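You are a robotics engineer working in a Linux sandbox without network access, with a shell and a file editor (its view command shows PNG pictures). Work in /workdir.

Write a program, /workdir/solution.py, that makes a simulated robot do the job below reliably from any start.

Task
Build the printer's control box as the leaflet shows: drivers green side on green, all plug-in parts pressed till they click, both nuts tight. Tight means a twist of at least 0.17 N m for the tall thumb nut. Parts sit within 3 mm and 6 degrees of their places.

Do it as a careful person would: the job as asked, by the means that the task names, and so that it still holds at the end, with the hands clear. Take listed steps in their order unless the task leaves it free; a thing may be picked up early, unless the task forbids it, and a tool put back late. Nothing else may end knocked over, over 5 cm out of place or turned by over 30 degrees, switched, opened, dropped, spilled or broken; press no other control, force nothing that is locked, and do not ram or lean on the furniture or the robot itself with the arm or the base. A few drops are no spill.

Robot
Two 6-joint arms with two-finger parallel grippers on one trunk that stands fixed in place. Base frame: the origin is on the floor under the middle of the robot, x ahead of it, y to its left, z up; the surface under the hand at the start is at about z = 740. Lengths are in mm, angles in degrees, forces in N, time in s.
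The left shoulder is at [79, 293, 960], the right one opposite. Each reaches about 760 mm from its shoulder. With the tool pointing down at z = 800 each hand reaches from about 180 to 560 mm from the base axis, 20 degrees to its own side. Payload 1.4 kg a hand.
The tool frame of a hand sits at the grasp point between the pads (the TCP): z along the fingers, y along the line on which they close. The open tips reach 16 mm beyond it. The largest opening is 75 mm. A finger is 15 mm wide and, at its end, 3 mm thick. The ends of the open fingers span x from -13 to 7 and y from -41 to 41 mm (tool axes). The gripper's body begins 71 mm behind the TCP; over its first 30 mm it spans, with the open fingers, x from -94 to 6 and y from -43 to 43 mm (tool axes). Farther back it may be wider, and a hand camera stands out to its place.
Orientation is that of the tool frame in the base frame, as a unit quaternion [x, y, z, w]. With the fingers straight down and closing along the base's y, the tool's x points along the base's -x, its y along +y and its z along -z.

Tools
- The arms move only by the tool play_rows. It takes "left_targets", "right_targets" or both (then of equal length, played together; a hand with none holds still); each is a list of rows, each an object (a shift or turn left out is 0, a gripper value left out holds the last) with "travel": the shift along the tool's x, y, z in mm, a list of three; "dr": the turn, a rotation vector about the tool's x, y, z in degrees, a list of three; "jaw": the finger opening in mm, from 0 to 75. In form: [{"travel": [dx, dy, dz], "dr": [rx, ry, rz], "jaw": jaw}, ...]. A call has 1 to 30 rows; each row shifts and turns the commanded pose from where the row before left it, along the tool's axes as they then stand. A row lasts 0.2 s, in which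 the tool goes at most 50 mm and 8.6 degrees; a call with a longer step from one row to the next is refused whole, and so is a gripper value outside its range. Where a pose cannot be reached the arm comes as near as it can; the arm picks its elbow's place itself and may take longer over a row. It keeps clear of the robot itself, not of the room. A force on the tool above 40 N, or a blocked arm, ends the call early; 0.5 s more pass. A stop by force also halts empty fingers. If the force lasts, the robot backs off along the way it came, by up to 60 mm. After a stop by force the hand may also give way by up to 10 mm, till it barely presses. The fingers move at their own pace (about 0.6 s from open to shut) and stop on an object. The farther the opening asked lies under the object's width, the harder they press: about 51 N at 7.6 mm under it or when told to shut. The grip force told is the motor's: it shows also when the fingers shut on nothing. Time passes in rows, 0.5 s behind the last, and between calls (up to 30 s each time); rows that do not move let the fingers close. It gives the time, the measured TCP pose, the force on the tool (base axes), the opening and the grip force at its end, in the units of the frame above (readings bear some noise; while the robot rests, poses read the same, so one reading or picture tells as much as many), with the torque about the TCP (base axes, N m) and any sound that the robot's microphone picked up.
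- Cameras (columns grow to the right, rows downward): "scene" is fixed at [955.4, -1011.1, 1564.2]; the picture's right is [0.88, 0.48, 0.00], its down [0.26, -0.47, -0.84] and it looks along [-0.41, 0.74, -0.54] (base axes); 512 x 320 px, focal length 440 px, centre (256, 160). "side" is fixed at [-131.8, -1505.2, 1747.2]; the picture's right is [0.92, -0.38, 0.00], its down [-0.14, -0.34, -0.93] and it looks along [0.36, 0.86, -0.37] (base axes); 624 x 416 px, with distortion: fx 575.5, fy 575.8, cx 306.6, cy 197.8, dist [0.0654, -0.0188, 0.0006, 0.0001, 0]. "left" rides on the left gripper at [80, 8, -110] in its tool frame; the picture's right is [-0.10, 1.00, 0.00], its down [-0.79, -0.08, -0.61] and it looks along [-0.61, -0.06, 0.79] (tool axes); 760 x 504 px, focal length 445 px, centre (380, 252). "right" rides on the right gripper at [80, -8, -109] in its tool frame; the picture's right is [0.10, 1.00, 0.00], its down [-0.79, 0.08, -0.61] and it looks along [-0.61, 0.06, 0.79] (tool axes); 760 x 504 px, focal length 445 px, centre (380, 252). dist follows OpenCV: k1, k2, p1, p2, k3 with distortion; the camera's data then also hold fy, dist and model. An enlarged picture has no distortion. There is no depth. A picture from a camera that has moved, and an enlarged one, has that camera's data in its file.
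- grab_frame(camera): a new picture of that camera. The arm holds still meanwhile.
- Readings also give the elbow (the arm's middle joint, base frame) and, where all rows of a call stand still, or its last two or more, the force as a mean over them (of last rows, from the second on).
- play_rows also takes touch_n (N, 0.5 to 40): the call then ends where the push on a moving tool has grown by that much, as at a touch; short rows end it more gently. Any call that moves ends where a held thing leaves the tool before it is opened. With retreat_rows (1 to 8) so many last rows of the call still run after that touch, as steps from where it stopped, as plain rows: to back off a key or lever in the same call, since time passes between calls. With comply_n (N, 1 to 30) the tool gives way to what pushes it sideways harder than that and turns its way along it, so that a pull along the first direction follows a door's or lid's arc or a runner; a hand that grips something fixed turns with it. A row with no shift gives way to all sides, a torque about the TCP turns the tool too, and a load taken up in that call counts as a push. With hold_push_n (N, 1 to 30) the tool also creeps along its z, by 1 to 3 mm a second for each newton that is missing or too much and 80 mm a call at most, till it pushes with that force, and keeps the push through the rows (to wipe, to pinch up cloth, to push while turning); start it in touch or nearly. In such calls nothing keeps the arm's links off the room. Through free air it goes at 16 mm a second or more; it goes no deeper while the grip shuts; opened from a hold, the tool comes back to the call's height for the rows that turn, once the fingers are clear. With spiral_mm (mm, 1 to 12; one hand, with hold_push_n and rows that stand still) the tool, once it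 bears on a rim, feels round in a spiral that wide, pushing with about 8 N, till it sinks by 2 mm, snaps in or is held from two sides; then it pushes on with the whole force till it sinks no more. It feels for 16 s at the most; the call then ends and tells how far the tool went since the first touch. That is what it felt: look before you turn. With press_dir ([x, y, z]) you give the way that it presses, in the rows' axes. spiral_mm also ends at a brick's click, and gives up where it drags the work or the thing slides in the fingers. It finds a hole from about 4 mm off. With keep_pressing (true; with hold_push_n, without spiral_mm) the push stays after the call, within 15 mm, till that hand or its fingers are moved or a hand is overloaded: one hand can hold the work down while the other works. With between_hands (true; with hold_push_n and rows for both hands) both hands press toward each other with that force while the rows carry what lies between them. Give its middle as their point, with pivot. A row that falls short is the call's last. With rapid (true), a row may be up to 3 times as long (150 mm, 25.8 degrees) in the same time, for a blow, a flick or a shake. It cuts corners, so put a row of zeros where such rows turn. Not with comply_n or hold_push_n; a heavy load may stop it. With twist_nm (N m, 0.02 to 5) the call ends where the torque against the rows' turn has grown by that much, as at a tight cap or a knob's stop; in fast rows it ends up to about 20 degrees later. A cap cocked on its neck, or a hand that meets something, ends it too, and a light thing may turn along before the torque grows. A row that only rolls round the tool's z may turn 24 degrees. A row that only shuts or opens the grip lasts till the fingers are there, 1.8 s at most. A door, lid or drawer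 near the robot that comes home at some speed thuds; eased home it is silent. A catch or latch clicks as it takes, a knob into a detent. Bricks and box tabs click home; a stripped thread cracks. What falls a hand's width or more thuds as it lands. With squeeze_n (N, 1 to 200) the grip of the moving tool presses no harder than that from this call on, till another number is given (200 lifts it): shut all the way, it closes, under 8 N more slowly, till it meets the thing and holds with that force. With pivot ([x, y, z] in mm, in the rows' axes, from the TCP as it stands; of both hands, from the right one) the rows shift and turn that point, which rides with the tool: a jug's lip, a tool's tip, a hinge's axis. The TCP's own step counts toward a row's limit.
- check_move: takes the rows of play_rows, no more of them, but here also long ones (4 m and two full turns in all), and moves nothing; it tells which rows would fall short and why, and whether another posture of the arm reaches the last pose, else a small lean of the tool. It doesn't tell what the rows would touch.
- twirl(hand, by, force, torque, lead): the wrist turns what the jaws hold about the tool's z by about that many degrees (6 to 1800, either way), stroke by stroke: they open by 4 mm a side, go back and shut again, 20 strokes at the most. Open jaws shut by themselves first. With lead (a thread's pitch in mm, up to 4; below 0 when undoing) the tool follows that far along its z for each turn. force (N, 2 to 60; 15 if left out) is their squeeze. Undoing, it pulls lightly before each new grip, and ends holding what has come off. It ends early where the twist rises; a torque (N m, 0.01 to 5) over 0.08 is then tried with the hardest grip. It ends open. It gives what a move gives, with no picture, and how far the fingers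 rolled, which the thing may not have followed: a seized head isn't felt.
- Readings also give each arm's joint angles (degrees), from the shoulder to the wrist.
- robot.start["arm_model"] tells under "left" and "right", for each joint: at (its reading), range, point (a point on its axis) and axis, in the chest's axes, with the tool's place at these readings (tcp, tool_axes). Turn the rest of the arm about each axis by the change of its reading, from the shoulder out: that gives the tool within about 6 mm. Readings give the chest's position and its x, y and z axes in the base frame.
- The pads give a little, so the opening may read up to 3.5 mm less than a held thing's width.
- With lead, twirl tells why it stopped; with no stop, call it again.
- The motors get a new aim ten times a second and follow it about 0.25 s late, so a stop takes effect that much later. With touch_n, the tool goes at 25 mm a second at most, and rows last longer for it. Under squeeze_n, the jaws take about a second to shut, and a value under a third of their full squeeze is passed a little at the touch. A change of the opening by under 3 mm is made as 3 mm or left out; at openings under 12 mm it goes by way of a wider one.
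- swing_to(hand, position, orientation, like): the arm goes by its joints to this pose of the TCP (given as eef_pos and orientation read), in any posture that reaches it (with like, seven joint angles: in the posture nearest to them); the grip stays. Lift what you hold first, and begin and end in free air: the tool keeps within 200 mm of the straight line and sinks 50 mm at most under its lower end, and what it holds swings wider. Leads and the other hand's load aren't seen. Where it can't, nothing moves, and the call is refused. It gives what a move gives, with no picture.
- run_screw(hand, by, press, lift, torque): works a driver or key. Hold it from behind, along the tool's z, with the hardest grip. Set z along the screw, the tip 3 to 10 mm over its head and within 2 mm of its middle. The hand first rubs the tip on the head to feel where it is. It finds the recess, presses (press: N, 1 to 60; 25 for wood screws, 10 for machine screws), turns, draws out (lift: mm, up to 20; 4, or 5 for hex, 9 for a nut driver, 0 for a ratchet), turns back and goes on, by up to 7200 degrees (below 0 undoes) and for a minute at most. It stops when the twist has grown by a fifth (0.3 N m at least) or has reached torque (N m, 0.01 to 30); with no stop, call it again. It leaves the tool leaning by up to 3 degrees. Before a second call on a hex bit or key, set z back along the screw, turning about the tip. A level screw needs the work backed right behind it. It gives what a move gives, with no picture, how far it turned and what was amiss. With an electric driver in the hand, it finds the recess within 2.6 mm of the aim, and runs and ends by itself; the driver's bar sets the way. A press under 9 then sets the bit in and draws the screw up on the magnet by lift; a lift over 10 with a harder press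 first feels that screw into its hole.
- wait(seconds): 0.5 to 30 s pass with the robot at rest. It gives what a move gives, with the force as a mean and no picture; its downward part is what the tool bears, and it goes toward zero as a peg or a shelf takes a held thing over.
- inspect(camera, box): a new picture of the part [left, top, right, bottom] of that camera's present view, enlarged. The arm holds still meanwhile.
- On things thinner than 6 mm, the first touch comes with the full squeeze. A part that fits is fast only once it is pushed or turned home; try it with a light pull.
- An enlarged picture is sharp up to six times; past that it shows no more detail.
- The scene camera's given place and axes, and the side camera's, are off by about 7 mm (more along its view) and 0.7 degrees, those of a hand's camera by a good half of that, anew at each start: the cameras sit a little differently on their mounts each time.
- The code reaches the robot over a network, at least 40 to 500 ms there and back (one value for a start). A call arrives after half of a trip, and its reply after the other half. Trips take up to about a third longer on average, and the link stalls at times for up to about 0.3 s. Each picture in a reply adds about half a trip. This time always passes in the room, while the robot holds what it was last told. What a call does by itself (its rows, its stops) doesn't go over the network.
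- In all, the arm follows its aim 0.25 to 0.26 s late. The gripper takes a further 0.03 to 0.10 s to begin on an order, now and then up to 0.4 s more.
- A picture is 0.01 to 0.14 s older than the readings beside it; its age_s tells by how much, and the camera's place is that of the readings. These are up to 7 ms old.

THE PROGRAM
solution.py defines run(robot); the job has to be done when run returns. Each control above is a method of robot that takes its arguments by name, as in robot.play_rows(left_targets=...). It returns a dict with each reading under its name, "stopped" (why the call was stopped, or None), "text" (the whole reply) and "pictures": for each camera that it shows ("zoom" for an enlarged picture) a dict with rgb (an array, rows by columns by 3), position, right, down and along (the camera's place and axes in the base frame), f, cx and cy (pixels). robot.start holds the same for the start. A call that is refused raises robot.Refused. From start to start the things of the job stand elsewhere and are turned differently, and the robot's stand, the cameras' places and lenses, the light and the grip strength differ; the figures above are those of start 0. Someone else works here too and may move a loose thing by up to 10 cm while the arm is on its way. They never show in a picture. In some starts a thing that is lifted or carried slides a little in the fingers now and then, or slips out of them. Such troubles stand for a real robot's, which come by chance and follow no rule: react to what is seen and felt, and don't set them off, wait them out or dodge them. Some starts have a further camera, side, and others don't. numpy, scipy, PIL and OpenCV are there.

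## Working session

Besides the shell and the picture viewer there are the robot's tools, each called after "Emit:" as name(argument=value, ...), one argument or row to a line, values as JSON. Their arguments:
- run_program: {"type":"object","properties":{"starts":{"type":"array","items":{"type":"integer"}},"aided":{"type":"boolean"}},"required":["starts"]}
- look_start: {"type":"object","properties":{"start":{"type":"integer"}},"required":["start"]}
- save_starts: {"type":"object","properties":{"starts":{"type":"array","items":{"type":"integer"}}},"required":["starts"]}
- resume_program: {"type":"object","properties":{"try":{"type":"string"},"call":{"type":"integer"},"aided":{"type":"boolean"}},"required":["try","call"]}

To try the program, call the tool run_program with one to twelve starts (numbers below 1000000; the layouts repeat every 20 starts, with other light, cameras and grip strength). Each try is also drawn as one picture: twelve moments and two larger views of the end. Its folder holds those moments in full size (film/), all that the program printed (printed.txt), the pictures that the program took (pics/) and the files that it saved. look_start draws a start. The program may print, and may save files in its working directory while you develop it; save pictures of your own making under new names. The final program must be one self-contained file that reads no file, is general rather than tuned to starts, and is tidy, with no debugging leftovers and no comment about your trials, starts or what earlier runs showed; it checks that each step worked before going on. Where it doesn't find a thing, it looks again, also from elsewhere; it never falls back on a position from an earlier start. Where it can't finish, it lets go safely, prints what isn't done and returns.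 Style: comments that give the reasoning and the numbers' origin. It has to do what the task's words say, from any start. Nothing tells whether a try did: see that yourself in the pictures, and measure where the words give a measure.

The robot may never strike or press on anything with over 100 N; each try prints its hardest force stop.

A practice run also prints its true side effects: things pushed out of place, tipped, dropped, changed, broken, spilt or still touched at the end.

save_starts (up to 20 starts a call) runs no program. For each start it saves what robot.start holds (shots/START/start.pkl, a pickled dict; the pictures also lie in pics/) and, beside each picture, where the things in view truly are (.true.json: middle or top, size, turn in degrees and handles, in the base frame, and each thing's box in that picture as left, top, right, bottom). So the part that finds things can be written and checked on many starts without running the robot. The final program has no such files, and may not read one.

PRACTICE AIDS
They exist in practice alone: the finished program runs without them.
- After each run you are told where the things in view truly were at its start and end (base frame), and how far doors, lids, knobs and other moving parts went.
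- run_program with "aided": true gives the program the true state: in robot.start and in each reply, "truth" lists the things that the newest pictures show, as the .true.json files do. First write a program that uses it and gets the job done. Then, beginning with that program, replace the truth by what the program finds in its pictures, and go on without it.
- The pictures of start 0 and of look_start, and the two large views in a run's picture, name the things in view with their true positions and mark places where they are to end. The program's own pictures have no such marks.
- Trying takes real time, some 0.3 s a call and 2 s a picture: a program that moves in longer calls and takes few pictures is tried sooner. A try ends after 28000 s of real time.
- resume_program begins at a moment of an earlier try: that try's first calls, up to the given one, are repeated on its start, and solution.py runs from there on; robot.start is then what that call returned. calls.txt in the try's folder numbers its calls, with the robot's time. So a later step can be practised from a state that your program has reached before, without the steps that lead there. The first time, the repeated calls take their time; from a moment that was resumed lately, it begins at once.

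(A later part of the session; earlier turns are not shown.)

```bash
cd /workdir; cat src/60_hand.py
```

```text
# ---------------------------------------------------------------------------
# A hand: its motions and its camera
# ---------------------------------------------------------------------------

class Trouble(Exception):
    """A step has gone wrong; it may be tried again."""


class Part:
    """A thing that has been found, with its pose in the base frame."""

    def __init__(self, kind, T):
        self.kind, self.T = kind, T
        self.failed = []

    @property
    def middle(self):
        return carry(self.T, self.kind.shape.middle)

    @property
    def corners(self):
        return carry(self.T, self.kind.bulk.corners)


class Bench:
    """The robot's latest readings, and what is known of the table."""

    def __init__(self, robot):
        self.robot, self.readings = robot, dict(robot.start)
        self.parts, self.built = [], []
        self.hands = [Hand(self, 'left', 1), Hand(self, 'right', -1)]
        self.hands[0].other, self.hands[1].other = self.hands[1], self.hands[0]
        # Corners of the ground that is known to be free of tall things: at first that before the robot.
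        self.ground = np.array([[100, -600], [100, 600], [480, 0]], float)

    def call(self, control, **arguments):
        reply = getattr(self.robot, control)(**arguments)
        self.readings.update(reply)
        return reply

    def add(self, part):
        self.parts.append(part)
        self.ground = np.vstack([self.ground, part.corners[:, :2]])

    def move(self, part, T):
        """Note a part's new pose; what has been built moves as one."""
        change = T @ inv(part.T)
        for other in self.built if part in self.built else [part]:
            other.T = change @ other.T

    def overstep(self, points):
        """How far points pass into the leaflet, which stands behind all parts and leans back by 20 degrees."""
        return (points[..., 0] - 0.36 * (points[..., 2] - TABLE)).max(-1) - self.ground[:, 0].max() - 20


# The tool's attitudes from which the camera is tried: any heading, and leaning up to 40 degrees.
ATTITUDES = np.array([turn(yaw * Z) @ turn(pitch * Y) @ turn(lean * X) @ DOWN for yaw in range(0, 360, 20)
                      for pitch in (-40, -20, 0, 20, 40) for lean in (-20, 0, 20)])


def stack(turns, places):
    poses = np.tile(np.eye(4), (len(turns), 1, 1))
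    poses[:, :3, :3], poses[:, :3, 3] = turns, places
    return poses


def carry_each(poses, points):
    return points @ poses[:, :3, :3].transpose(0, 2, 1) + poses[:, None, :3, 3]


class Hand:
    # The lowest point of hand and load travels this far above the table: over the parts and the bin's rim.
    TRAVEL = 95

    def __init__(self, bench, name, side):
        self.bench, self.name, self.arm = bench, name, Arm(side)
        self.load = self.hold = self.other = None
        self.rest = pose(DOWN, [250, 440 * side, 970])
        picture = bench.readings['pictures'][name]
        axes = Rotation.from_matrix(np.c_[picture['right'], picture['down'], picture['along']]).as_matrix()
        self.mount = inv(self.reading) @ pose(axes, picture['position'])
        self.white, self.f, self.size = white_of(picture['rgb']), picture['f'], np.array(picture['rgb'].shape[1::-1])

    def read(self, what):
        return self.bench.readings[f'{self.name}_{what}']

    @property
    def reading(self):
        return pose(Rotation.from_quat(self.read('orientation')).as_matrix(), self.read('eef_pos'))

    @property
    def q(self):
        """The joints, from the pose: that is told more finely than they are."""
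        return self.arm.inverse(self.reading)

    @property
    def T(self):
        return self.arm.true_pose(self.q)

    @property
    def opening(self):
        return self.read('grip_width')

    @property
    def extent(self):
        """The corners of the hand and its load, in the tool's frame."""
        corners = gripper(round(self.opening)).corners
        return np.vstack([corners, carry(inv(self.hold.T), self.load.kind.bulk.corners)]) if self.load else corners

    # --- Motion

    def act(self, control, **arguments):
        """One call to the robot, after which the load must still be between the fingers."""
        before = self.opening
        reply = self.bench.call(control, **arguments)
        if self.load:
            self.load.T = self.T @ inv(self.hold.T)
            if self.opening < before - 1.5:
                raise Trouble(f'the {self.load.kind.name} slipped in the {self.name} hand')
        return reply

    def play(self, rows, **options):
        return self.act('play_rows', **{f'{self.name}_targets': rows}, **options)

    def follow(self, path, pace=35, **options):
        """Move through true poses, at most pace mm a row. A still row at the end lets the soft arm come to rest."""
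        rows, here = [], self.reading
        for T in path:
            there = self.arm.forward(self.arm.nearest(T))
            distance, degrees = gap(here, there)
            n = int(max(distance / pace, degrees / 8)) + 1
            poses = [blend(here, there, i / n) for i in range(n + 1)]
            steps = [inv(a) @ b for a, b in zip(poses, poses[1:])]
            rows += [{'travel': step[:3, 3].tolist(), 'dr': turn_of(step).tolist()} for step in steps]
            here = there
        rows.append({})
        for first in range(0, len(rows), 30):
            stopped = self.play(rows[first:first + 30], **options)['stopped']
            if stopped and 'touch_n' in options:
                return True
            if stopped:
                raise Trouble(f'the {self.name} hand was stopped: {stopped}')
        return False

    def settle(self, T, within=0.6, tries=4, pace=20):
        """Go straight to T. The soft joints leave the tool some millimetres off, so ask again for the rest."""
        for _ in range(tries):
            distance, degrees = gap(self.T, T)
            if distance < within and degrees < 1.2 * within:
                break
            self.follow([T], pace)

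    def kept_out(self, T, extent):
        """T, raised to the travelling height and drawn back from the leaflet as far as needed."""
        T = shift(max(0, TABLE + self.TRAVEL - carry(T, extent)[:, 2].min()) * Z) @ T
        return shift(-max(0, self.bench.overstep(carry(T, extent))) * X) @ T

    def travel(self, T):
        """Go anywhere: up, across and down. The TCP goes straight while the wrist turns joint by joint,
        which never runs into a joint's end. If the other hand is in the way, go round."""
        here, extent = self.T, self.extent
        own, other = gripper(round(self.opening)), gripper(round(self.other.opening))
        best = None
        for via in ([], [T @ shift(-90 * Z)], [self.rest, T @ shift(-90 * Z)]):
            ends, path = [self.kept_out(P, extent) for P in (here, *via, T)], []
            for A, B in zip(ends, ends[1:]):
                a, b = self.arm.nearest(A), self.arm.nearest(B)
                for share in np.linspace(0, 1, int(max(np.abs(b - a).max() / 7, gap(A, B)[0] / 33)) + 2):
                    P = pose(self.arm.true_pose(a + share * (b - a)), blend(A, B, share)[:3, 3])
                    path.append(self.kept_out(P, extent))
            points = carry_each(inv(self.other.T) @ np.array(path), np.vstack([own.skin, extent]))
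            clear = other.clearance(points.reshape(-1, 3)).min()
            if best is None or clear > best[0] + 5:
                best = clear, path
            if clear > 25:
                break
        self.follow(best[1] + [T])

    def withdraw(self):
        if gap(self.T, self.rest)[0] > 30:
            self.travel(self.rest)

    def set_jaws(self, opening):
        """Changes under 3 mm aren't made as asked, so they are left out."""
        if abs(opening - self.opening) >= 3 or opening == 0:
            self.play([{'jaw': float(min(opening, 75))}])

    # --- Camera

    @property
    def eye(self):
        return self.T @ self.mount

    def photo(self):
        return View(self.bench.call('grab_frame', camera=self.name)['pictures'][self.name], self.white)

    def zoom(self, points, margin):
        """An enlarged picture of these points (base frame), with a margin in mm."""
        points = carry(inv(self.eye), points)
        size, f = self.size, self.f
        pixels = points[:, :2] / np.maximum(points[:, 2:], 20) * f + size / 2
        low, high = (np.clip(a, 0, size) for a in (pixels.min(0), pixels.max(0)))
        half = size / 2 * np.clip(((high - low + 2 * margin * f / points[:, 2].mean()) / size).max(), 1 / 6, 1)
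        middle = np.clip((low + high) / 2, half, size - half)
        reply = self.bench.call('inspect', camera=self.name, box=np.r_[middle - half, middle + half].tolist())
        return View(reply['pictures']['zoom'], self.white)

    def blockers(self, part=None):
        """What may hide a part from this camera, as (shape, pose in the camera's frame)."""
        back = inv(self.eye)
        found = [(fingers(round(self.opening)), inv(self.mount))]
        if part and part is self.other.load:
            found.append((fingers(round(self.other.opening)), back @ part.T @ self.other.hold.T))
        return found + [(other.kind.shape, back @ other.T) for other in self.bench.parts if part and other is not part
                        and norm(other.middle - part.middle) < other.kind.shape.radius + part.kind.shape.radius + 40]

    def measure(self, part, reach, doubt, views=None):
        """Correct a part's pose from a picture; reach (mm) and doubt (mm, degrees) say how far off it may be.

        Returns the fit, which is false if the part doesn't show there.
        """
        views = views or [self.zoom(part.corners, reach + 2)]
        found = track(part.kind.shape, inv(self.eye) @ part.T, views, self.blockers(part), reach, doubt)
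        if found:
            self.bench.move(part, self.eye @ found.T)
            if part is self.load:
                self.hold.T = inv(self.mount @ found.T)
        return found

    def viewpoints(self, target, distance, height=TRAVEL):
        """The safe poses in which the camera looks steeply at target, 15 degrees above its axis, over the fingers."""
        ray = self.mount[:3, :3] @ unit([0, -0.27, 1])
        turns = ATTITUDES[ATTITUDES[:, 2] @ ray < -0.68]
        poses = stack(turns, target - turns @ (self.mount[:3, 3] + distance * ray))
        points = carry_each(poses, self.extent)
        return poses[(self.arm.room(poses) > 6) & (points[..., 2].min(1) > TABLE + height) & (self.bench.overstep(points) < 0)]
```

```bash
cd /workdir; cat src/70_search.py src/80_plan.py
```

```text
# ---------------------------------------------------------------------------
# Finding the parts, and calibrating the arms on the way
# ---------------------------------------------------------------------------

# The part of the table that the hands can serve, as cells 30 mm apart.
CELLS = np.array(list(itertools.product(range(190, 700, 30), range(-500, 660, 30), [TABLE + 10])), float)


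def spots(hand, view, kind):
    """Where patches of the kind's colours and size lie (base frame), apart from the parts that are known."""
    mask = np.uint8(colour_scores(view.levels[0])[..., kind.colours].sum(-1) > 0.5)
    for part in hand.bench.parts:
        points = carry(inv(hand.eye), part.corners)
        if set(kind.colours) & set(part.kind.shape.colours) and points[:, 2].min() > 20:
            hull = cv2.convexHull(np.int32(view.pixel(points)))
            cv2.polylines(cv2.fillConvexPoly(mask, hull, 0), [hull], True, 0, 7)
    count, labels = cv2.connectedComponents(cv2.dilate(mask, np.ones((5, 5), np.uint8)))
    found = []
    for label in range(1, count):
        pixels = np.argwhere((labels == label) & (mask > 0))[:, ::-1]
        ray = hand.eye[:3, :3] @ view.ray(pixels.mean(0))
        depth = (TABLE + 6 + min(kind.shape.radius / 3, 20) - hand.eye[2, 3]) / min(ray[2], -0.1)
        place, area = hand.eye[:3, 3] + depth * ray, len(pixels) * (depth / view.f) ** 2
        if (kind.area[0] < area < kind.area[1] and view.holds(pixels.mean(0), 15)
                and norm((CELLS - place)[:, :2], axis=1).min() < 40):
            found.append((area, place))
    return [place for _, place in sorted(found, key=lambda item: -item[0])]


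def recognise(kind, view, place, up, blockers):
    """Fit a kind of part in any attitude near place (camera frame); the large parts lie right side up."""
    allowed = None if kind.small else lambda turns: turns[:, :, 2] @ up > 0.9
    starts = [T for _, T in kind.templates.guesses(view, place, allowed, 4 if allowed else 8)]
    found = best_fit(kind.shape, starts, [view], blockers)
    return best_fit(kind.shape, [found.T] + [found.T @ mimic for mimic in kind.mimics], [view], blockers)


def identify(hand, kind, place, slack=0):
    """Enlarge a spot; return the part that lies there, if its height is that of a thing on table or board."""
    size = kind.shape.radius * (1.7 if kind is CASE else 1.3)
    view = hand.zoom(place + np.vstack([np.eye(3), -np.eye(3)]) * size, 0.2 * size)
    back, part = inv(hand.eye), Part(kind, shift(place))
    if kind is CASE:
        found = recognise_case(view, back, hand.blockers())
    else:
        found = recognise(kind, view, carry(back, place), back[:3, 2], hand.blockers())
    part.T = hand.eye @ found.T
    whole = view.holds(view.pixel(carry(found.T, kind.shape.corners))).mean() > (0.5 if kind is CASE else 0.9)
    new = all(other.kind is not kind or norm(other.middle - part.middle) > 10 for other in hand.bench.parts)
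    lying = -20 - slack < part.corners[:, 2].min() - TABLE < 35 + slack
    return part if found and found.quality > 0.32 and whole and new and lying else None


def recognise_case(view, back, blockers):
    """The case lies flat, so its yellow bar tells its pose but for the side on which the body lies."""
    mask = np.uint8(colour_scores(view.levels[0])[..., GOLD] > 0.5)
    count, labels, sizes, _ = cv2.connectedComponentsWithStats(mask)
    starts, eye = [], inv(back)
    for label in 1 + np.argsort(-sizes[1:, cv2.CC_STAT_AREA])[:2]:
        rays = view.ray(np.argwhere(labels == label)[:, ::-1]) @ back[:3, :3]
        bar = eye[:3, 3] + rays * ((TABLE + 10 - eye[2, 3]) / rays[:, 2:])
        along = np.linalg.svd(bar - bar.mean(0), full_matrices=False)[2][0]
        starts += [back @ pose(turn((heading(along) + yaw) * Z), bar.mean(0)) @ shift([0, 52.5, -10])
                   for yaw in (-2, 2, 178, 182)]
    return best_fit(CASE.shape, starts, [view], blockers, ((6, 6, 2), (0.3, 0.3, 4)))


def coverage(hand, poses, points=CELLS):
    """For each tool pose, which points its camera shows well: near, steeply, and not behind the open fingers."""
    eyes = poses @ hand.mount
    x, y, z = carry_each(inv(eyes), points).transpose(2, 0, 1)
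    rays = points - eyes[:, None, :3, 3]
    distance = norm(rays, axis=2)
    free = (y < -0.15 * z) | (np.abs(x) < 0.2 * z) & (y < 0.3 * z) | (np.abs(x) > 0.5 * z + y) & (y < 0.1 * z)
    return free & (np.abs(x) < 0.78 * z) & (y > -0.52 * z) & (distance < 520) & (rays[..., 2] < -0.62 * distance)


def survey(bench, wanted, near=None, views=14, slack=0):
    """Look over the table until the wanted numbers of parts are known, each time from the place that
    shows most of what has been seen least. With near, the cells around that point count most."""
    def missing():
        return [kind for kind, n in wanted.items() if sum(part.kind is kind for part in bench.parts) < n]

    worth, dismissed = np.ones(len(CELLS)), []
    if near is not None:
        worth = 0.02 + np.exp(-0.5 * (norm((CELLS - near)[:, :2], axis=1) / 120) ** 2)
    for _ in range(views):
        if not missing():
            break
        options = []
        for hand in (hand for hand in bench.hands if not hand.load):
            poses = np.vstack([hand.viewpoints(target, 370, 130)[i % 3::3] for i, target in enumerate(CELLS[::11])
                               if target[1] * hand.arm.side > -120])
            gains = coverage(hand, poses) @ worth * (1 - np.abs(hand.arm.joints(poses) - hand.q).max(1) / 900)
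            options.append((gains.max(), poses[gains.argmax()], hand))
        _, T, hand = max(options, key=lambda option: option[0])
        hand.other.withdraw()
        hand.travel(T)
        hand.set_jaws(75)
        worth[coverage(hand, hand.T[None])[0]] *= 0.1
        view = hand.photo()
        for kind in missing():
            # Parts that touch make one spot, so the spots are told anew after each find.
            tried = []
            while kind in missing():
                places = [place for place in spots(hand, view, kind) if all(norm(place - other) > 5 for other in tried)
                          and sum(k is kind and norm(place - other) < 25 for k, other in dismissed) < 2]
                if not places:
                    break
                place = places[0]
                tried.append(place)
                if coverage(hand, hand.T[None], place[None]).all():
                    part = identify(hand, kind, place, slack)
                    if part:
                        bench.add(part)
                        continue
                    dismissed.append((kind, place))
                # Ill seen from here: worth a look from elsewhere.
                worth[norm(CELLS - place, axis=1).argmin()] += 0.05 * worth.sum() * (kind in missing())
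    return missing()


def sight(hand, card, views=6):
    """Look at the card from postures as unlike as can be. The open fingers, which show in each
    picture, tell how the camera sits on the hand. Returns the sightings, for calibrate()."""
    hand.other.withdraw()
    hand.set_jaws(75)
    poses = np.vstack([hand.viewpoints(card.middle, distance, 120) for distance in (270, 330, 390)])
    joints, chosen = hand.arm.joints(poses), [hand.arm.room(poses).argmax()]
    while len(chosen) < views:
        chosen.append(norm((joints[:, None] - joints[chosen]) / [1, 1, 1, 1, 1, 2], axis=2).min(1).argmax())
    seen, mounts = [], []
    for i in sorted(chosen, key=lambda i: abs(joints[i, 5] - 118 * np.sign(hand.q[5]))):
        hand.travel(poses[i])
        view = hand.photo()
        tool = fit(fingers(75), inv(hand.mount), [view], 8, doubt=(4, 0.4))
        mounts.append(hand.mount @ tool.T)
        for place in sorted(spots(hand, view, CARD), key=lambda place: norm(place - card.middle))[:1]:
            part = identify(hand, CARD, place, slack=40)
            if part:
                seen.append((hand.q, inv(hand.eye) @ part.T))
    middle = [np.median([turn_of(T) for T in mounts], axis=0), np.median([T[:3, 3] for T in mounts], axis=0)]
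    hand.mount = inv(pose(turn(middle[0]), middle[1])) @ hand.mount
    return [(hand.arm, q, hand.mount @ T) for q, T in seen]


def calibrate_on_card(bench):
    """Both hands look at the card, the part with the most edges. Should it be moved meanwhile, begin again."""
    for _ in range(3):
        if survey(bench, {CARD: 1}, near=np.array([450, 0, TABLE]), slack=40):
            break
        card = bench.parts.pop()
        sightings = [sight(hand, card) for hand in bench.hands]
        if min(map(len, sightings)) >= 4:
            good = np.split(calibrate(sum(sightings, [])) < 5, [len(sightings[0])])
            if min(map(sum, good)) >= 4:
                return
    raise Trouble('the card could not be seen well enough to calibrate the arms')


# ---------------------------------------------------------------------------
# Planning: which hand takes a part how, and how it is turned by passing it from hand to hand.
# Costs are on one scale, on which a handover counts 10; what can't be done costs infinity.
# ---------------------------------------------------------------------------

# The fingers come up to a part this far from it on each side, and look first from this far back.
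PLAY, STANDOFF = 4, 45


def over(values, limit):
    return np.maximum(values - limit, 0)


def reach_cost(hand, *stacks):
    """The cost of being in each of several poses: near a joint's end the soft arm falls short."""
    room = np.min([hand.arm.room(poses) for poses in stacks], axis=0)
    return np.where(room > 2, 0.04 * over(14, room) ** 2, np.inf)


def tilt_of(poses):
    return np.degrees(np.arccos(np.clip(-poses[..., 2, 2], -1, 1)))


def crowding(bench, part, T, width):
    """The cost of the hand's nearness, at pose T, to the other parts, the leaflet and unknown ground."""
    hand = gripper(round(width), PLAY)
    skin, least = carry(T, hand.skin), 10
    for other in bench.parts:
        if other is not part and norm(other.middle - T[:3, 3]) < other.kind.shape.radius + 110:
            bulk, back = other.kind.bulk, inv(other.T)
            least = min(least, (bulk.clearance(carry(back, skin)) - hand.slack).min(),
                        hand.clearance(carry(inv(T) @ other.T, bulk.points)).min())
    if bench.overstep(skin) > 10:
        return np.inf
    sides = ConvexHull(bench.ground).equations
    beyond = (skin[skin[:, 2] < TABLE + Hand.TRAVEL, :2] @ sides[:, :2].T + sides[:, 2]).max(initial=0)
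    return over(3.5, least) ** 2 + 0.2 * over(beyond, 15) + 0.3 * over(bench.overstep(skin), -10)


def pick_options(hand, part):
    """For each grasp of a lying part, its cost and the tool's pose in the part's frame.

    The hand may lean sideways a little, since the part lines up with the pads as they shut,
    and may stay higher to keep the fingertips above whatever the part lies on.
    """
    grasps, floor = part.kind.grasps, part.corners[:, 2].min()
    costs, chosen = np.full(len(grasps), np.inf), [None] * len(grasps)
    for skew in (0, -8, 8, -16, 16):
        poses = part.T @ np.array([grasp.T for grasp in grasps]) @ shift(12 * Z) @ spin(skew * X) @ shift(-12 * Z)
        lift = np.array([over(floor + 0.7, carry(T, gripper(round(grasp.width), PLAY).corners)[:, 2].min())
                         for T, grasp in zip(poses, grasps)])
        poses[:, 2, 3] += lift
        rough = (reach_cost(hand, poses, poses @ shift(-STANDOFF * Z)) + (tilt_of(poses) / 22) ** 2
                 + (skew / 6) ** 2 + 0.6 * lift ** 2 + [grasp.cost for grasp in grasps])
        for i, grasp in enumerate(grasps):
            if rough[i] < costs[i] and lift[i] < grasp.depth + 1 and tilt_of(poses[i]) < 55:
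                cost = (rough[i] + crowding(hand.bench, part, poses[i], grasp.width)
                        + 8 * sum(map(grasp.resembles, part.failed)))
                if cost < costs[i]:
                    costs[i], chosen[i] = cost, inv(part.T) @ poses[i]
    return costs, chosen


def finish_options(hand, part, grasps, seat, check=True):
    """For each grasp, the cost of setting the part on its seat with it, and the seat's best twin."""
    kind, costs = part.kind, []
    for twin in kind.twins:
        poses = seat @ twin @ np.array([grasp.T for grasp in grasps])
        stacks = [poses, shift(30 * Z) @ poses]
        if kind is NUT:
            stacks += [poses @ spin(degrees * Z) for degrees in (-45, 45)]
        cost = reach_cost(hand, *stacks) + (tilt_of(poses) / kind.lean) ** 2 * 9 + [grasp.cost for grasp in grasps]
        cost[tilt_of(poses) > kind.lean] = np.inf
        for i in np.flatnonzero(np.isfinite(cost) & check):
            near = crowding(hand.bench, part, poses[i], grasps[i].width)
            cost[i] += near if near < 9 else np.inf
        costs.append(cost)
    return np.min(costs, axis=0), [seat @ kind.twins[i] for i in np.argmin(costs, axis=0)]


def pass_costs(gives, takes):
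    """The cost of passing a part from each of some grasps to each of others: the hands must not touch."""
    def nearest(these, those):
        hands = [gripper(round(grasp.width), PLAY) for grasp in those]
        skin = np.vstack([carry(grasp.T, hand.skin) for grasp, hand in zip(those, hands)])
        slack, first = np.concatenate([hand.slack for hand in hands]), np.cumsum([0] + [len(h.skin) for h in hands[:-1]])
        return np.array([np.minimum.reduceat(gripper(round(g.width), PLAY).clearance(carry(inv(g.T), skin)) - slack, first)
                         for g in these])

    least = nearest(gives, takes)
    least = np.minimum(least, (least if gives is takes else nearest(takes, gives)).T)
    # The wrists can't bend far enough for the hands to face each other squarely.
    a, b = (np.array([grasp.T[:3, 2] for grasp in grasps]) for grasps in (gives, takes))
    apart = np.degrees(np.arccos(np.clip(a @ b.T, -1, 1)))
    cost = 10 + 1.5 * over(4, least) ** 2 + 0.4 * over(apart, 150) + [grasp.cost for grasp in takes]
    return np.where((least > 0.8) & (apart < 167), cost, np.inf)


@functools.lru_cache(None)
def pass_table(kind):
    return pass_costs(kind.grasps, kind.grasps)


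def meeting_poses(giver):
    """Poses in which a hand can hold a part out to the other, midway between them and well over the table."""
    places = np.random.default_rng(0).uniform([340, -90, 870], [450, 90, 1010], (12000, 3))
    poses = stack(Rotation.random(len(places), random_state=0).as_matrix(), places)
    poses = poses[poses[:, 1, 2] * giver.arm.side < 0.2]
    return poses[np.isfinite(meeting_cost(giver, poses))]


def meeting_cost(hand, poses):
    cost = reach_cost(hand, poses, poses @ shift(-STANDOFF * Z)) + 4 * over(poses[:, 1, 2] * hand.arm.side, -0.3)
    fine = np.flatnonzero(np.isfinite(cost))
    points = carry_each(poses[fine], gripper(30).corners)
    cost[fine[(points[..., 2].min(1) < TABLE + Hand.TRAVEL) | (hand.bench.overstep(points) > 0)]] = np.inf
    return cost


def meeting(giver, poses, relative):
    """The best of the giver's poses for a taker that stands so relative to it: low, lest a part falls far,
    and away from the table's near edge."""
    cost = (meeting_cost(giver, poses) + meeting_cost(giver.other, poses @ relative)
            + (poses[:, 2, 3] - 870) / 70 + (450 - poses[:, 0, 3]) / 70)
    return cost.min(), poses[cost.argmin()]


def costs_to_go(bench, part, seat):
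    """For each hand and grasp, the cost from there to the seat, by three handovers at most."""
    finish = {hand: finish_options(hand, part, part.kind.grasps, seat)[0] for hand in bench.hands}
    costs = finish
    for _ in range(3 * part.kind.small):
        costs = {hand: np.minimum(finish[hand], (pass_table(part.kind) + costs[hand.other]).min(1)) for hand in bench.hands}
    return costs


def case_options(bench, case, loads):
    """Where the case may be pulled to, as (cost of the move, cost of the work there, hand, grasp, pose).

    It only goes toward the robot, along the lane in which it stands, and may be turned. loads are
    the large parts that are still to be put on, with their seats. The plug-in parts need no
    reckoning: where a hand can turn both nuts, it reaches the sockets between them.
    """
    picks = {(hand, part): pick_options(hand, part)[0] for hand in bench.hands for part in [case] + [p for p, _ in loads]}
    nut = Part(NUT, None)

    def work(T):
        cost = sum(weight * min((picks[hand, part] + finish_options(hand, part, part.kind.grasps, T @ seat, False)[0]).min()
                                for hand in bench.hands).clip(0, 60) for weight, (part, seat) in zip((2, 1), loads))
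        axial = [grasp for grasp in NUT.grasps if tilt_of(grasp.T) < 1][:1]
        return cost + sum(min(finish_options(hand, nut, axial, T @ seat, False)[0][0] for hand in bench.hands).clip(0, 30)
                          for seat in NUT_SEATS)

    options, (x, y, z) = [(0, work(case.T), None, None, case.T)], case.T[:3, 3]
    grasps = np.array([grasp.T for grasp in CASE.grasps])
    # At x = 390 it still stands wholly on a table whose edge may be as far out as 310.
    for goal_x, yaw in itertools.product({min(x, 390), min(x, 430)}, range(-180, 180, 15)):
        goal = pose(turn(yaw * Z) @ case.T[:3, :3], [goal_x, y, z])
        way = [blend(case.T, goal, share) @ grasps for share in (0.25, 0.5, 0.75, 1)]
        costs = {hand: picks[hand, case] + reach_cost(hand, *way) for hand in bench.hands}
        hand = min(costs, key=lambda hand: costs[hand].min())
        options.append((3 + costs[hand].min() + abs(yaw) / 45, work(goal), hand, costs[hand].argmin(), goal))
    return options
```

```bash
cd /workdir; cat src/85_skills.py src/90_job.py; cat devtail.py; cat ex/s2.py; cat mk.sh lo.sh sh.py off.py truths.py
```

```text
# ---------------------------------------------------------------------------
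# Skills: taking, passing, and setting down
# ---------------------------------------------------------------------------

def look_at(hand, part, reach=15, doubt=(20, 10)):
    """Measure a lying part from close by; glare may spoil a view, so try up to three."""
    hand.other.withdraw()
    hand.set_jaws(75)
    poses = hand.viewpoints(part.middle, 220 + part.kind.shape.radius)
    if not len(poses):
        poses = hand.viewpoints(part.middle, 390)
    cost = np.abs(hand.arm.joints(poses) - hand.q).max(1) / 4 + tilt_of(poses)
    for _ in range(min(3, len(poses))):
        T = poses[cost.argmin()]
        hand.travel(T)
        if hand.measure(part, reach, doubt):
            return True
        cost += 3 * over(130, norm((poses @ hand.mount - T @ hand.mount)[:, :3, 3], axis=1))
    return False


def close_in(hand, part, grasp):
    """Bring the open fingers round a part in steps. After each the part is measured anew by this
    hand's own camera, so the arm's errors drop out."""
    hand.travel(part.T @ grasp.T @ shift(-STANDOFF * Z))
    hand.set_jaws(grasp.width + 2 * PLAY)
    passed = part is hand.other.load
    seen = 0
    for back in (STANDOFF, 24, 9):
        hand.settle(part.T @ grasp.T @ shift(-back * Z), 1.5 if back > 20 else 0.8, tries=2)
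        before = part.T
        seen += bool(hand.measure(part, 4 if seen else 14, (3 if seen else 8, 3 if passed or seen else 8)))
        if gap(before, part.T)[1] > 12 or back < STANDOFF and not seen:
            raise Trouble(f'the {part.kind.name} is not where it was')
    hand.settle(part.T @ grasp.T @ shift(-4 * Z), 0.6, tries=3)
    hand.settle(part.T @ grasp.T, 0.8, tries=2)


def grip(hand, part, grasp):
    """Shut the fingers. The pads give by up to 3.5 mm; they centre the part and line it up."""
    hand.set_jaws(0)
    if not max(grasp.width - 4.5, 0.8) < hand.opening < grasp.width + 2:
        raise Trouble(f'the {hand.name} hand missed the {part.kind.name}')
    T, axis = inv(part.T) @ hand.T @ shift(12 * Z), np.round(grasp.T[:3, 1])
    middle = carry(grasp.T, 12 * Z)
    T = pose(align(T[:3, 1], axis) @ T[:3, :3], T[:3, 3] + axis * ((middle - T[:3, 3]) @ axis))
    hand.load, hand.hold = part, Grasp(T @ shift(-12 * Z), grasp.width, grasp.depth)


def let_go(hand, back=STANDOFF, play=PLAY):
    hand.load = None
    hand.set_jaws(hand.hold.width + 2 * play)
    hand.follow([hand.T @ shift(-back * Z)], pace=12)


def check_load(hand):
    """Measure how the load sits in the fingers; turn the hand a little if the light spoils the picture."""
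    part = hand.load
    for _ in range(3):
        if hand.measure(part, 6, (4, 10)):
            return
        hand.travel(hand.T @ spin(-25 * np.sign(hand.q[5]) * hand.arm.side * Z))
    raise Trouble(f'the {part.kind.name} does not show in the {hand.name} hand')


def pick(hand, part, grasp):
    hand.other.withdraw()
    part.failed.append(grasp)
    close_in(hand, part, grasp)
    grip(hand, part, grasp)
    part.failed.pop()
    hand.follow([shift(25 * Z) @ hand.T], pace=10)
    hand.follow([hand.kept_out(hand.T, hand.extent)])
    check_load(hand)


def hand_over(giver, grasp, T):
    """The giver holds its load out at pose T, and the other hand takes it with this grasp."""
    taker, part = giver.other, giver.load
    taker.withdraw()
    giver.travel(T)
    giver.settle(T, 3, tries=1)
    check_load(giver)
    close_in(taker, part, grasp)
    grip(taker, part, grasp)
    let_go(giver, STANDOFF + 15)
    giver.withdraw()
    check_load(taker)


def descend(hand, base, seat, heights, looks=()):
    """Lower the load over its seat on base, height by height. Each step also makes up for what the
    last one missed sideways; as the joints keep their way of turning, friction stays the same."""
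    for height in heights:
        hand.follow([shift(height * Z) @ base.T @ seat @ hand.hold.T], pace=10)
        if height in looks:
            near = hand.zoom(np.vstack([hand.load.corners, shift(-height * Z)[:3, 3] + hand.load.corners]), 4)
            hand.measure(hand.load, 3, (2, 3), [near])
            views = [hand.zoom(base.corners, 8), near] if hand.load.kind.small else [hand.photo()]
            hand.measure(base, 8, ((4, 4, 3), (1, 1, 2)), views)


def offset(hand, base, seat):
    """The load's pose relative to its seat, as the readings have it."""
    return inv(base.T @ seat) @ hand.load.T


# ---------------------------------------------------------------------------
# The job
# ---------------------------------------------------------------------------

WANTED = {CASE: 1, CARD: 1, HOOD: 1, DRIVER: 4, TERMINAL: 1, FUSE: 1, NUT: 2}


class Job:
    def __init__(self, robot):
        self.bench = Bench(robot)

    def loose(self, kind):
        return [part for part in self.bench.parts if part.kind is kind and part not in self.bench.built]

    def known(self, kind):
        return next(part for part in self.bench.parts if part.kind is kind)

    def stage_case(self, loads):
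        bench, case = self.bench, self.known(CASE)
        for attempt in range(4):
            options = case_options(bench, case, loads)
            move, work, hand, i, goal = min(options, key=lambda option: option[0] * (1 + attempt) + option[1])
            L('stage', options[0][1], move, work, hand and hand.name, goal[:3, 3], heading(goal[:3, 0]))
            if hand is None:
                return
            grasp = Grasp(pick_options(hand, case)[1][i], CASE.grasps[i].width)
            hand.other.withdraw()
            close_in(hand, case, grasp)
            grip(hand, case, grasp)
            start, held = case.T, inv(case.T) @ hand.T
            n = int(max(gap(start, goal)[0] / 12, gap(start, goal)[1] / 4)) + 1
            hand.follow([blend(start, goal, (k + 1) / n) @ held for k in range(n)], pace=20)
            hand.settle(goal @ held, 3, tries=2)
            let_go(hand, play=15)
            bench.move(case, goal)
            look_at(hand, case, 40, ((20, 20, 2), (0.3, 0.3, 15)))

    def fetch(self, kind, seat):
        """Get a part of this kind into a hand, held so that it can be set on seat (base frame)."""
        bench = self.bench
        hand = next((hand for hand in bench.hands if hand.load), None)
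        if hand is None:
            best = None
            for part in self.loose(kind):
                to_go = costs_to_go(bench, part, seat)
                for hand in bench.hands:
                    costs, poses = pick_options(hand, part)
                    i = (costs + to_go[hand]).argmin()
                    if best is None or costs[i] + to_go[hand][i] < best[0]:
                        best = costs[i] + to_go[hand][i], hand, part, Grasp(poses[i], kind.grasps[i].width), costs[i]
            L('pick', best[0], best[4], best[1].name, best[2].middle, desc(best[3]))
            hand = best[1]
            pick(*best[1:4])
        for _ in range(5):
            part = hand.load
            costs, seats = finish_options(hand, part, [hand.hold], seat)
            if not kind.small:
                return hand, seats[0]
            onward = pass_costs([hand.hold], kind.grasps)[0] + costs_to_go(bench, part, seat)[hand.other]
            L('holding', desc(hand.hold), 'finish', costs[0], 'onward', onward.min())
            if costs[0] <= onward.min():
                return hand, seats[0]
            poses, options = meeting_poses(hand), []
            for i in np.argsort(onward)[:12]:
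                cost, T = meeting(hand, poses, inv(hand.hold.T) @ kind.grasps[i].T)
                options.append((onward[i] + cost, kind.grasps[i], T))
            cost, grasp, T = min(options, key=lambda option: option[0])
            L('pass', cost, desc(grasp), T[:3, 3], T[:3, 2] * 100)
            hand_over(hand, grasp, T)
            hand = hand.other


# ======================= development harness (never part of the final program) =======================
import pickle as _pk, time as _tm, os as _os, sys as _sys, traceback as _tb
np.set_printoptions(precision=1, suppress=True, linewidth=200)
_D = dict(n=0, log=None, bench=None, fits=[], t0=_tm.time(), truth={}, base=0)
def L(*a):
    if _D['log'] is None: _D['log'] = open('log.txt', 'w')
    b = _D['bench']
    print('%4d %6.0f' % (_D['n'], b.readings.get('time_s', 0) if b else 0), *a, file=_D['log'], flush=True)
KINDS = {k.name: k for k in (DRIVER, TERMINAL, FUSE, NUT, CARD, HOOD, CASE)}
_TN = {'motor driver': 'motor driver', 'terminal block': 'terminal block', 'fuse': 'flat fuse', 'thumb nut': 'tall thumb nut', 'card': 'controller card', 'hood': 'fan hood', 'case': 'controller case'}
_call0 = Bench.call
def _call(self, control, **a):
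    _D['bench'] = self; _D['n'] += 1
    r = _call0(self, control, **a)
    if r.get('truth') and control in ('grab_frame', 'inspect'): _D['truth'] = r['truth']
    if control in ('grab_frame', 'inspect'): _D['k'] = _D.get('k', -1) + 1
    else:
        ex = [l for l in r['text'].split('\n') if l and not l.startswith(('time_s', 'left_', 'right_', 'chest', 'left joints', 'right joints', 'truth'))]
        h = a.get('hand') or ('left' if 'left_targets' in a else 'right')
        rows = a.get(h + '_targets', [])
        L('   .', control if control != 'play_rows' else '', h[0], len(rows), 'd', np.sum([x.get('travel', [0, 0, 0]) for x in rows] + [[0, 0, 0]], 0), [x['jaw'] for x in rows if 'jaw' in x] or '',
          {k: v for k, v in a.items() if 'targets' not in k and k != 'hand'} or '', 'at', np.array(r[h + '_eef_pos']), 'F', np.array(r[h + '_contact_force']), 'w', r[h + '_grip_width'], r['stopped'] or '', ' | '.join(ex)[:300])
    return r
Bench.call = _call
_view0 = View.__init__
def _view(self, picture, white):
    _view0(self, picture, white); self.n = _D['n']; self.rgb = picture['rgb']; self.meta = dict(n=_D['n'], k=_D['k'], f=picture['f'], cx=picture['cx'], cy=picture['cy'], white=white)
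View.__init__ = _view
def _sname(sh):
    for k in KINDS.values():
        if k.shape is sh: return k.name
    return ('fingers', round(2 * (np.abs(sh.corners[:, 1]).min() + .2)))
def _draw(tag, shape, F, view, blockers):
    im = view.rgb.copy()
    o = Outline(shape, F.T, view, blockers, 3000)
    for u in view.pixel(carry(F.T, o.points)): cv2.circle(im, (int((u[0] - .5) * 16), int((u[1] - .5) * 16)), 18, (255, 0, 255), -1, cv2.LINE_AA, 4)
    cv2.putText(im, '%d %s q%.2f a%.2f n%d' % (view.n, tag, F.quality, F.agreement, F.count), (5, 24), 0, .8, (255, 255, 0), 2, cv2.LINE_AA)
    _os.makedirs('fits', exist_ok=True); cv2.imwrite('fits/%04d_%s.jpg' % (view.n, tag.replace(' ', '_')), im[..., ::-1], [1, 85])
def _terr(kind, T):
    ts = [t for t in _D['truth'] if t['name'] == _TN[kind.name]]
    if not ts: return ''
    m = carry(T, kind.shape.middle); t = min(ts, key=lambda t: norm(m - t['centre']))
    return 'vs truth %s yaw %.0f/%.0f tilt %.0f/%.0f' % (m - t['centre'], heading(T[:3, 0]), t['yaw'], angle(T[:3, 2], Z), t['tilt'])
def _keep(fn, rec):
    with open('fits.pkl', 'ab') as f: _pk.dump((fn, rec), f)
_track0, _rec0, _case0, _meas0, _ident0 = track, recognise, recognise_case, Hand.measure, identify
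def track(shape, T, views, blockers, reach, doubt):
    F = _track0(shape, T, views, blockers, reach, doubt); _D['F'] = F
    _keep('track', dict(shape=_sname(shape), T=T, views=[v.meta for v in views], blockers=[(_sname(s), P) for s, P in blockers], reach=reach, doubt=doubt, out=F.T, q=F.quality, a=F.agreement))
    _draw(str(_sname(shape)), shape, F, views[0], blockers); return F
def recognise(kind, view, place, up, blockers):
    F = _rec0(kind, view, place, up, blockers); _D['F'] = F
    _keep('recognise', dict(shape=kind.name, views=[view.meta], place=place, up=up, blockers=[(_sname(s), P) for s, P in blockers], out=F.T, q=F.quality, a=F.agreement))
    _draw('new ' + kind.name, kind.shape, F, view, blockers); return F
def recognise_case(view, back, blockers):
    F = _case0(view, back, blockers); _D['F'] = F
    _keep('case', dict(shape='case', views=[view.meta], back=back, blockers=[(_sname(s), P) for s, P in blockers], out=F.T, q=F.quality, a=F.agreement))
    _draw('new case', CASE.shape, F, view, blockers); return F
def _meas(self, part, *a, **k):
    T0 = part.T; F = _meas0(self, part, *a, **k); P = self.eye @ F.T; m = part.kind.shape.middle
    L('measure', self.name[0], part.kind.name, 'OK' if F else 'BAD', 'q%.2f a%.2f n%d' % (F.quality, F.agreement, F.count), 'moved(tool)', self.T[:3, :3].T @ (carry(P, m) - carry(T0, m)), self.T[:3, :3].T @ turn_of(P @ inv(T0)), _terr(part.kind, P))
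    return F
Hand.measure = _meas
def identify(hand, kind, place, *a, **k):
    p = _ident0(hand, kind, place, *a, **k); F = _D['F']; P = hand.eye @ F.T
    L('identify', hand.name[0], kind.name, 'OK' if p else 'BAD', place, 'q%.2f a%.2f n%d' % (F.quality, F.agreement, F.count), 'low %.0f' % (carry(P, kind.bulk.corners)[:, 2].min() - TABLE), _terr(kind, P)); return p
_cal0 = calibrate
def calibrate(s):
    r = _cal0(s); L('calibrate', r, [(a.offsets, a.foot_shift) for a in dict.fromkeys(a for a, _, _ in s)]); return r
class _P(_pk.Pickler):
    def persistent_id(self, o):
        if isinstance(o, Kind): return ('kind', o.name)
        if o is _D['robot']: return ('robot', 0)
        if isinstance(o, type) and o.__name__ in ('Bench', 'Hand', 'Arm', 'Part', 'Grasp', 'Job'): return ('cls', o.__name__)
def _plain(o, memo):
    if id(o) in memo: return ('ref', memo[id(o)])
    if isinstance(o, Kind): return ('kind', o.name)
    if o is _D['robot']: return ('robot',)
    if type(o).__name__ in ('Bench', 'Hand', 'Arm', 'Part', 'Grasp', 'Job'):
        memo[id(o)] = k = len(memo); return ('obj', k, type(o).__name__, {a: _plain(v, memo) for a, v in o.__dict__.items() if a != 'readings'})
    if isinstance(o, (list, tuple)): return ('list', isinstance(o, tuple), [_plain(v, memo) for v in o])
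    if isinstance(o, dict): return ('dict', [(_plain(k, memo), _plain(v, memo)) for k, v in o.items()])
    return ('val', o)
def _rich(p, memo):
    t = p[0]
    if t == 'ref': return memo[p[1]]
    if t == 'kind': return KINDS[p[1]]
    if t == 'robot': return _D['robot']
    if t == 'obj':
        memo[p[1]] = o = object.__new__(globals()[p[2]])
        for a, v in p[3].items(): o.__dict__[a] = _rich(v, memo)
        return o
    if t == 'list': return (tuple if p[1] else list)(_rich(v, memo) for v in p[2])
    if t == 'dict': return {_rich(k, memo): _rich(v, memo) for k, v in p[1]}
    return p[1]
def checkpoint(o, tag=''):
    _os.makedirs('ck', exist_ok=True); b = _D['bench']
    _pk.dump((_D['n'], _plain(o, {}), {k: v for k, v in b.readings.items() if k not in ('pictures', 'truth')}), open('ck/%d.pkl' % _D['n'], 'wb')); L('== checkpoint', _D['n'], tag)
def restore(path):
    n, p, r = _pk.load(open(path, 'rb')); o = _rich(p, {}); b = o if isinstance(o, Bench) else o.bench
    b.readings = dict(r); b.readings.update(_D['robot'].start if _D['robot'] else {}); _D['n'] = n; _D['bench'] = b; return o
_print0 = print
def desc(g): return 'w%.0f pad%s a%+.0f'%(g.width,carry(g.T,[1,0,12]),angle(g.T[:3,2],-Z)*np.sign(g.T[2,0]+1e-6))
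def off(hand, base, seat):
    D = offset(hand, base, seat); return 'off %s %s' % (D[:3, 3], turn_of(D))
def peek(cam, at, half=60, tag='peek'):
    """a zoom of the scene camera, for the record only"""
    p = _D['robot'].start['pictures'].get(cam) or _D.get('scene'); d = np.array(at) - p['position']
    u = np.array([d @ p['right'], d @ p['down']]) / (d @ p['along']) * p['f'] + [p['cx'], p['cy']]
    _D['bench'].call('inspect', camera=cam, box=[float(v) for v in (u[0] - half, u[1] - half * .625, u[0] + half, u[1] + half * .625)])
def tru(name):
    return [(t['centre'], t['yaw'], t['tilt']) for t in _D['bench'].readings.get('truth', []) if name in t['name']]
def run(robot):
    _D['robot']=robot
    job=Job(robot);bench=job.bench
    calibrate_on_card(bench)
    miss=survey(bench,WANTED)
    case,card,hood=job.known(CASE),job.known(CARD),job.known(HOOD);bench.built=[case]
    checkpoint(job,'surveyed')
    job.stage_case([(card,CARD_SEAT),(hood,HOOD_SEAT)])
    checkpoint(job,'staged')
    hand,seat=job.fetch(CARD,case.T@CARD_SEAT)
    checkpoint(job,'card held')
    hand.travel(shift(60*Z)@seat@hand.hold.T)
    descend(hand,case,CARD_SEAT,(50,30,),(50,30))
    for h in (20,14,10,8,6,3,0,-2):
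        descend(hand,case,CARD_SEAT,(h,),(10,));L(h,off(hand,case,CARD_SEAT))
    let_go(hand)
    look_at(hand,card,8);bench.built=[];hand.measure(case,5,((4,4,2),(.3,.3,3)));D=inv(case.T@CARD_SEAT)@card.T
    bench.built=[case,card]
    print('card',D[:3,3],turn_of(D),tru('controller'))
    checkpoint(job,'card placed')
    seat=PLUG_SEATS[0][1]
    hand,S=job.fetch(DRIVER,card.T@seat)
    checkpoint(job,'driver held')
    hand.travel(shift(40*Z)@S@hand.hold.T)
    for h in (30,22,16,12,9.5,8):
        descend(hand,card,seat,(h,),(22,12,8));L(h,off(hand,card,seat))
    checkpoint(job,'driver over')
    print('missing',[k.name for k in miss],_D['n'],bench.readings['time_s'],round(_tm.time()-_D['t0']))
#!/bin/bash
# mk.sh [experiment]: builds solution.py from src (+ harness + experiment)
cd /workdir
if [ -z "$1" ]; then cat src/*.py > solution.py; else cat src/*.py devtail.py "$@" > solution.py; fi
python -m pyflakes solution.py 2>/dev/null | head; python -c "import ast;ast.parse(open('solution.py').read())"
#!/bin/bash
# lo.sh run [from [to]] [-m]: the log without (or with -m: with) the motion lines
f=$(ls -d /workdir/runs/$1)/log.txt; a=${2:-0}; b=${3:-99999}
awk -v a=$a -v b=$b -v m=$4 '$1>=a && $1<=b && (m=="-m" || $3!=".")' $f | sed 's/array//g; s/np.float64//g; s/  */ /g; s/\[ /[/g; s/ \]/]/g' | cut -c1-${W:-190}
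"""sh.py run cols width items...: items are call numbers (fit overlay if any, else the picture); pN = plain picture; a-b = range of fits"""
import sys,glob,cv2,numpy as np
from lg import sheet
run=glob.glob('/workdir/runs/'+sys.argv[1])[0];ims=[];lab=[]
def add(f,l=''): ims.append(cv2.imread(f)[...,::-1].copy());lab.append(l)
for a in sys.argv[4:]:
    if '-' in a:
        lo,hi=map(int,a.split('-'))
        for f in sorted(glob.glob(run+'/fits/*.jpg')):
            if lo<=int(f.split('/')[-1][:4])<=hi: add(f)
        continue
    n=int(a.lstrip('p'));fs=[] if a[0]=='p' else sorted(glob.glob(run+'/fits/%04d_*.jpg'%n))
    for f in fs: add(f)
    if not fs:
        for f in glob.glob(run+'/pics/%03d_*.png'%n)[:1]: add(f,n)
sheet(ims,'/workdir/v/a.png',int(sys.argv[2]),int(sys.argv[3]),lab)
"""Offline access to the fits that a run made."""
from dev import *
import json
KINDS = {k.name: k for k in (DRIVER, TERMINAL, FUSE, NUT, CARD, HOOD, CASE)}
def shape_of(n): return KINDS[n].shape if isinstance(n,str) else fingers(n[1])
def records(run):
    run=glob.glob('/workdir/runs/'+run)[0];out=[]
    with open(run+'/fits.pkl','rb') as f:
        while True:
            try: fn,r=pickle.load(f)
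            except EOFError: break
            r.update(fn=fn,run=run,n=r['views'][0]['n']);out.append(r)
    return out
_idx={}
def picture(run,m):
    if run not in _idx:
        _idx[run]=[(json.load(open(f)),f[:-5]+'.png') for f in sorted(glob.glob(run+'/pics/*.json')) if 'true' not in f and '/000_' not in f]
    if 'k' in m: f=_idx[run][m['k']][1]
    else:
        calls=[int(l.split()[0]) for l in open(run+'/calls.txt') if 'grab' in l or 'inspect' in l];f=_idx[run][calls.index(m['n'])][1]
    return dict(rgb=cv2.imread(f)[...,::-1].copy(),f=m['f'],cx=m['cx'],cy=m['cy'])
def views(r):
    vs=[]
    for m in r['views']:
        p=picture(r['run'],m);v=View(p,m['white']);v.rgb=p['rgb'];vs.append(v)
    return vs
def blockers(r): return [(shape_of(n),P) for n,P in r['blockers']]
def redo(r):
    vs=views(r);k=KINDS[r['shape']]
    if r['fn']=='track': F=track(k.shape,r['T'],vs,blockers(r),r['reach'],r['doubt'])
    elif r['fn']=='recognise': F=recognise(k,vs[0],r['place'],r['up'],blockers(r))
    else: F=recognise_case(vs[0],r['back'],blockers(r))
    return F,vs
def show(r,F,vs,bl=None):
    im=np.uint8(np.clip(vs[0].levels[0],0,255));o=Outline(KINDS[r['shape']].shape,F.T,vs[0],blockers(r),3000)
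    for u in vs[0].pixel(carry(F.T,o.points)): cv2.circle(im,(int((u[0]-.5)*16),int((u[1]-.5)*16)),18,(255,0,255),-1,cv2.LINE_AA,4)
    cv2.putText(im,'%d q%.2f a%.2f'%(r['n'],F.quality,F.agreement),(5,24),0,.8,(255,255,0),2,cv2.LINE_AA);return im
import json,glob,numpy as np
def truth(s):
    out=[]
    for f in sorted(glob.glob(f'/workdir/shots/{s}/pics/*.true.json')):
        for t in json.load(open(f))['things']:
            if not any(o['name']==t['name'] and o['centre']==t['centre'] for o in out): out.append(t)
    return out
```

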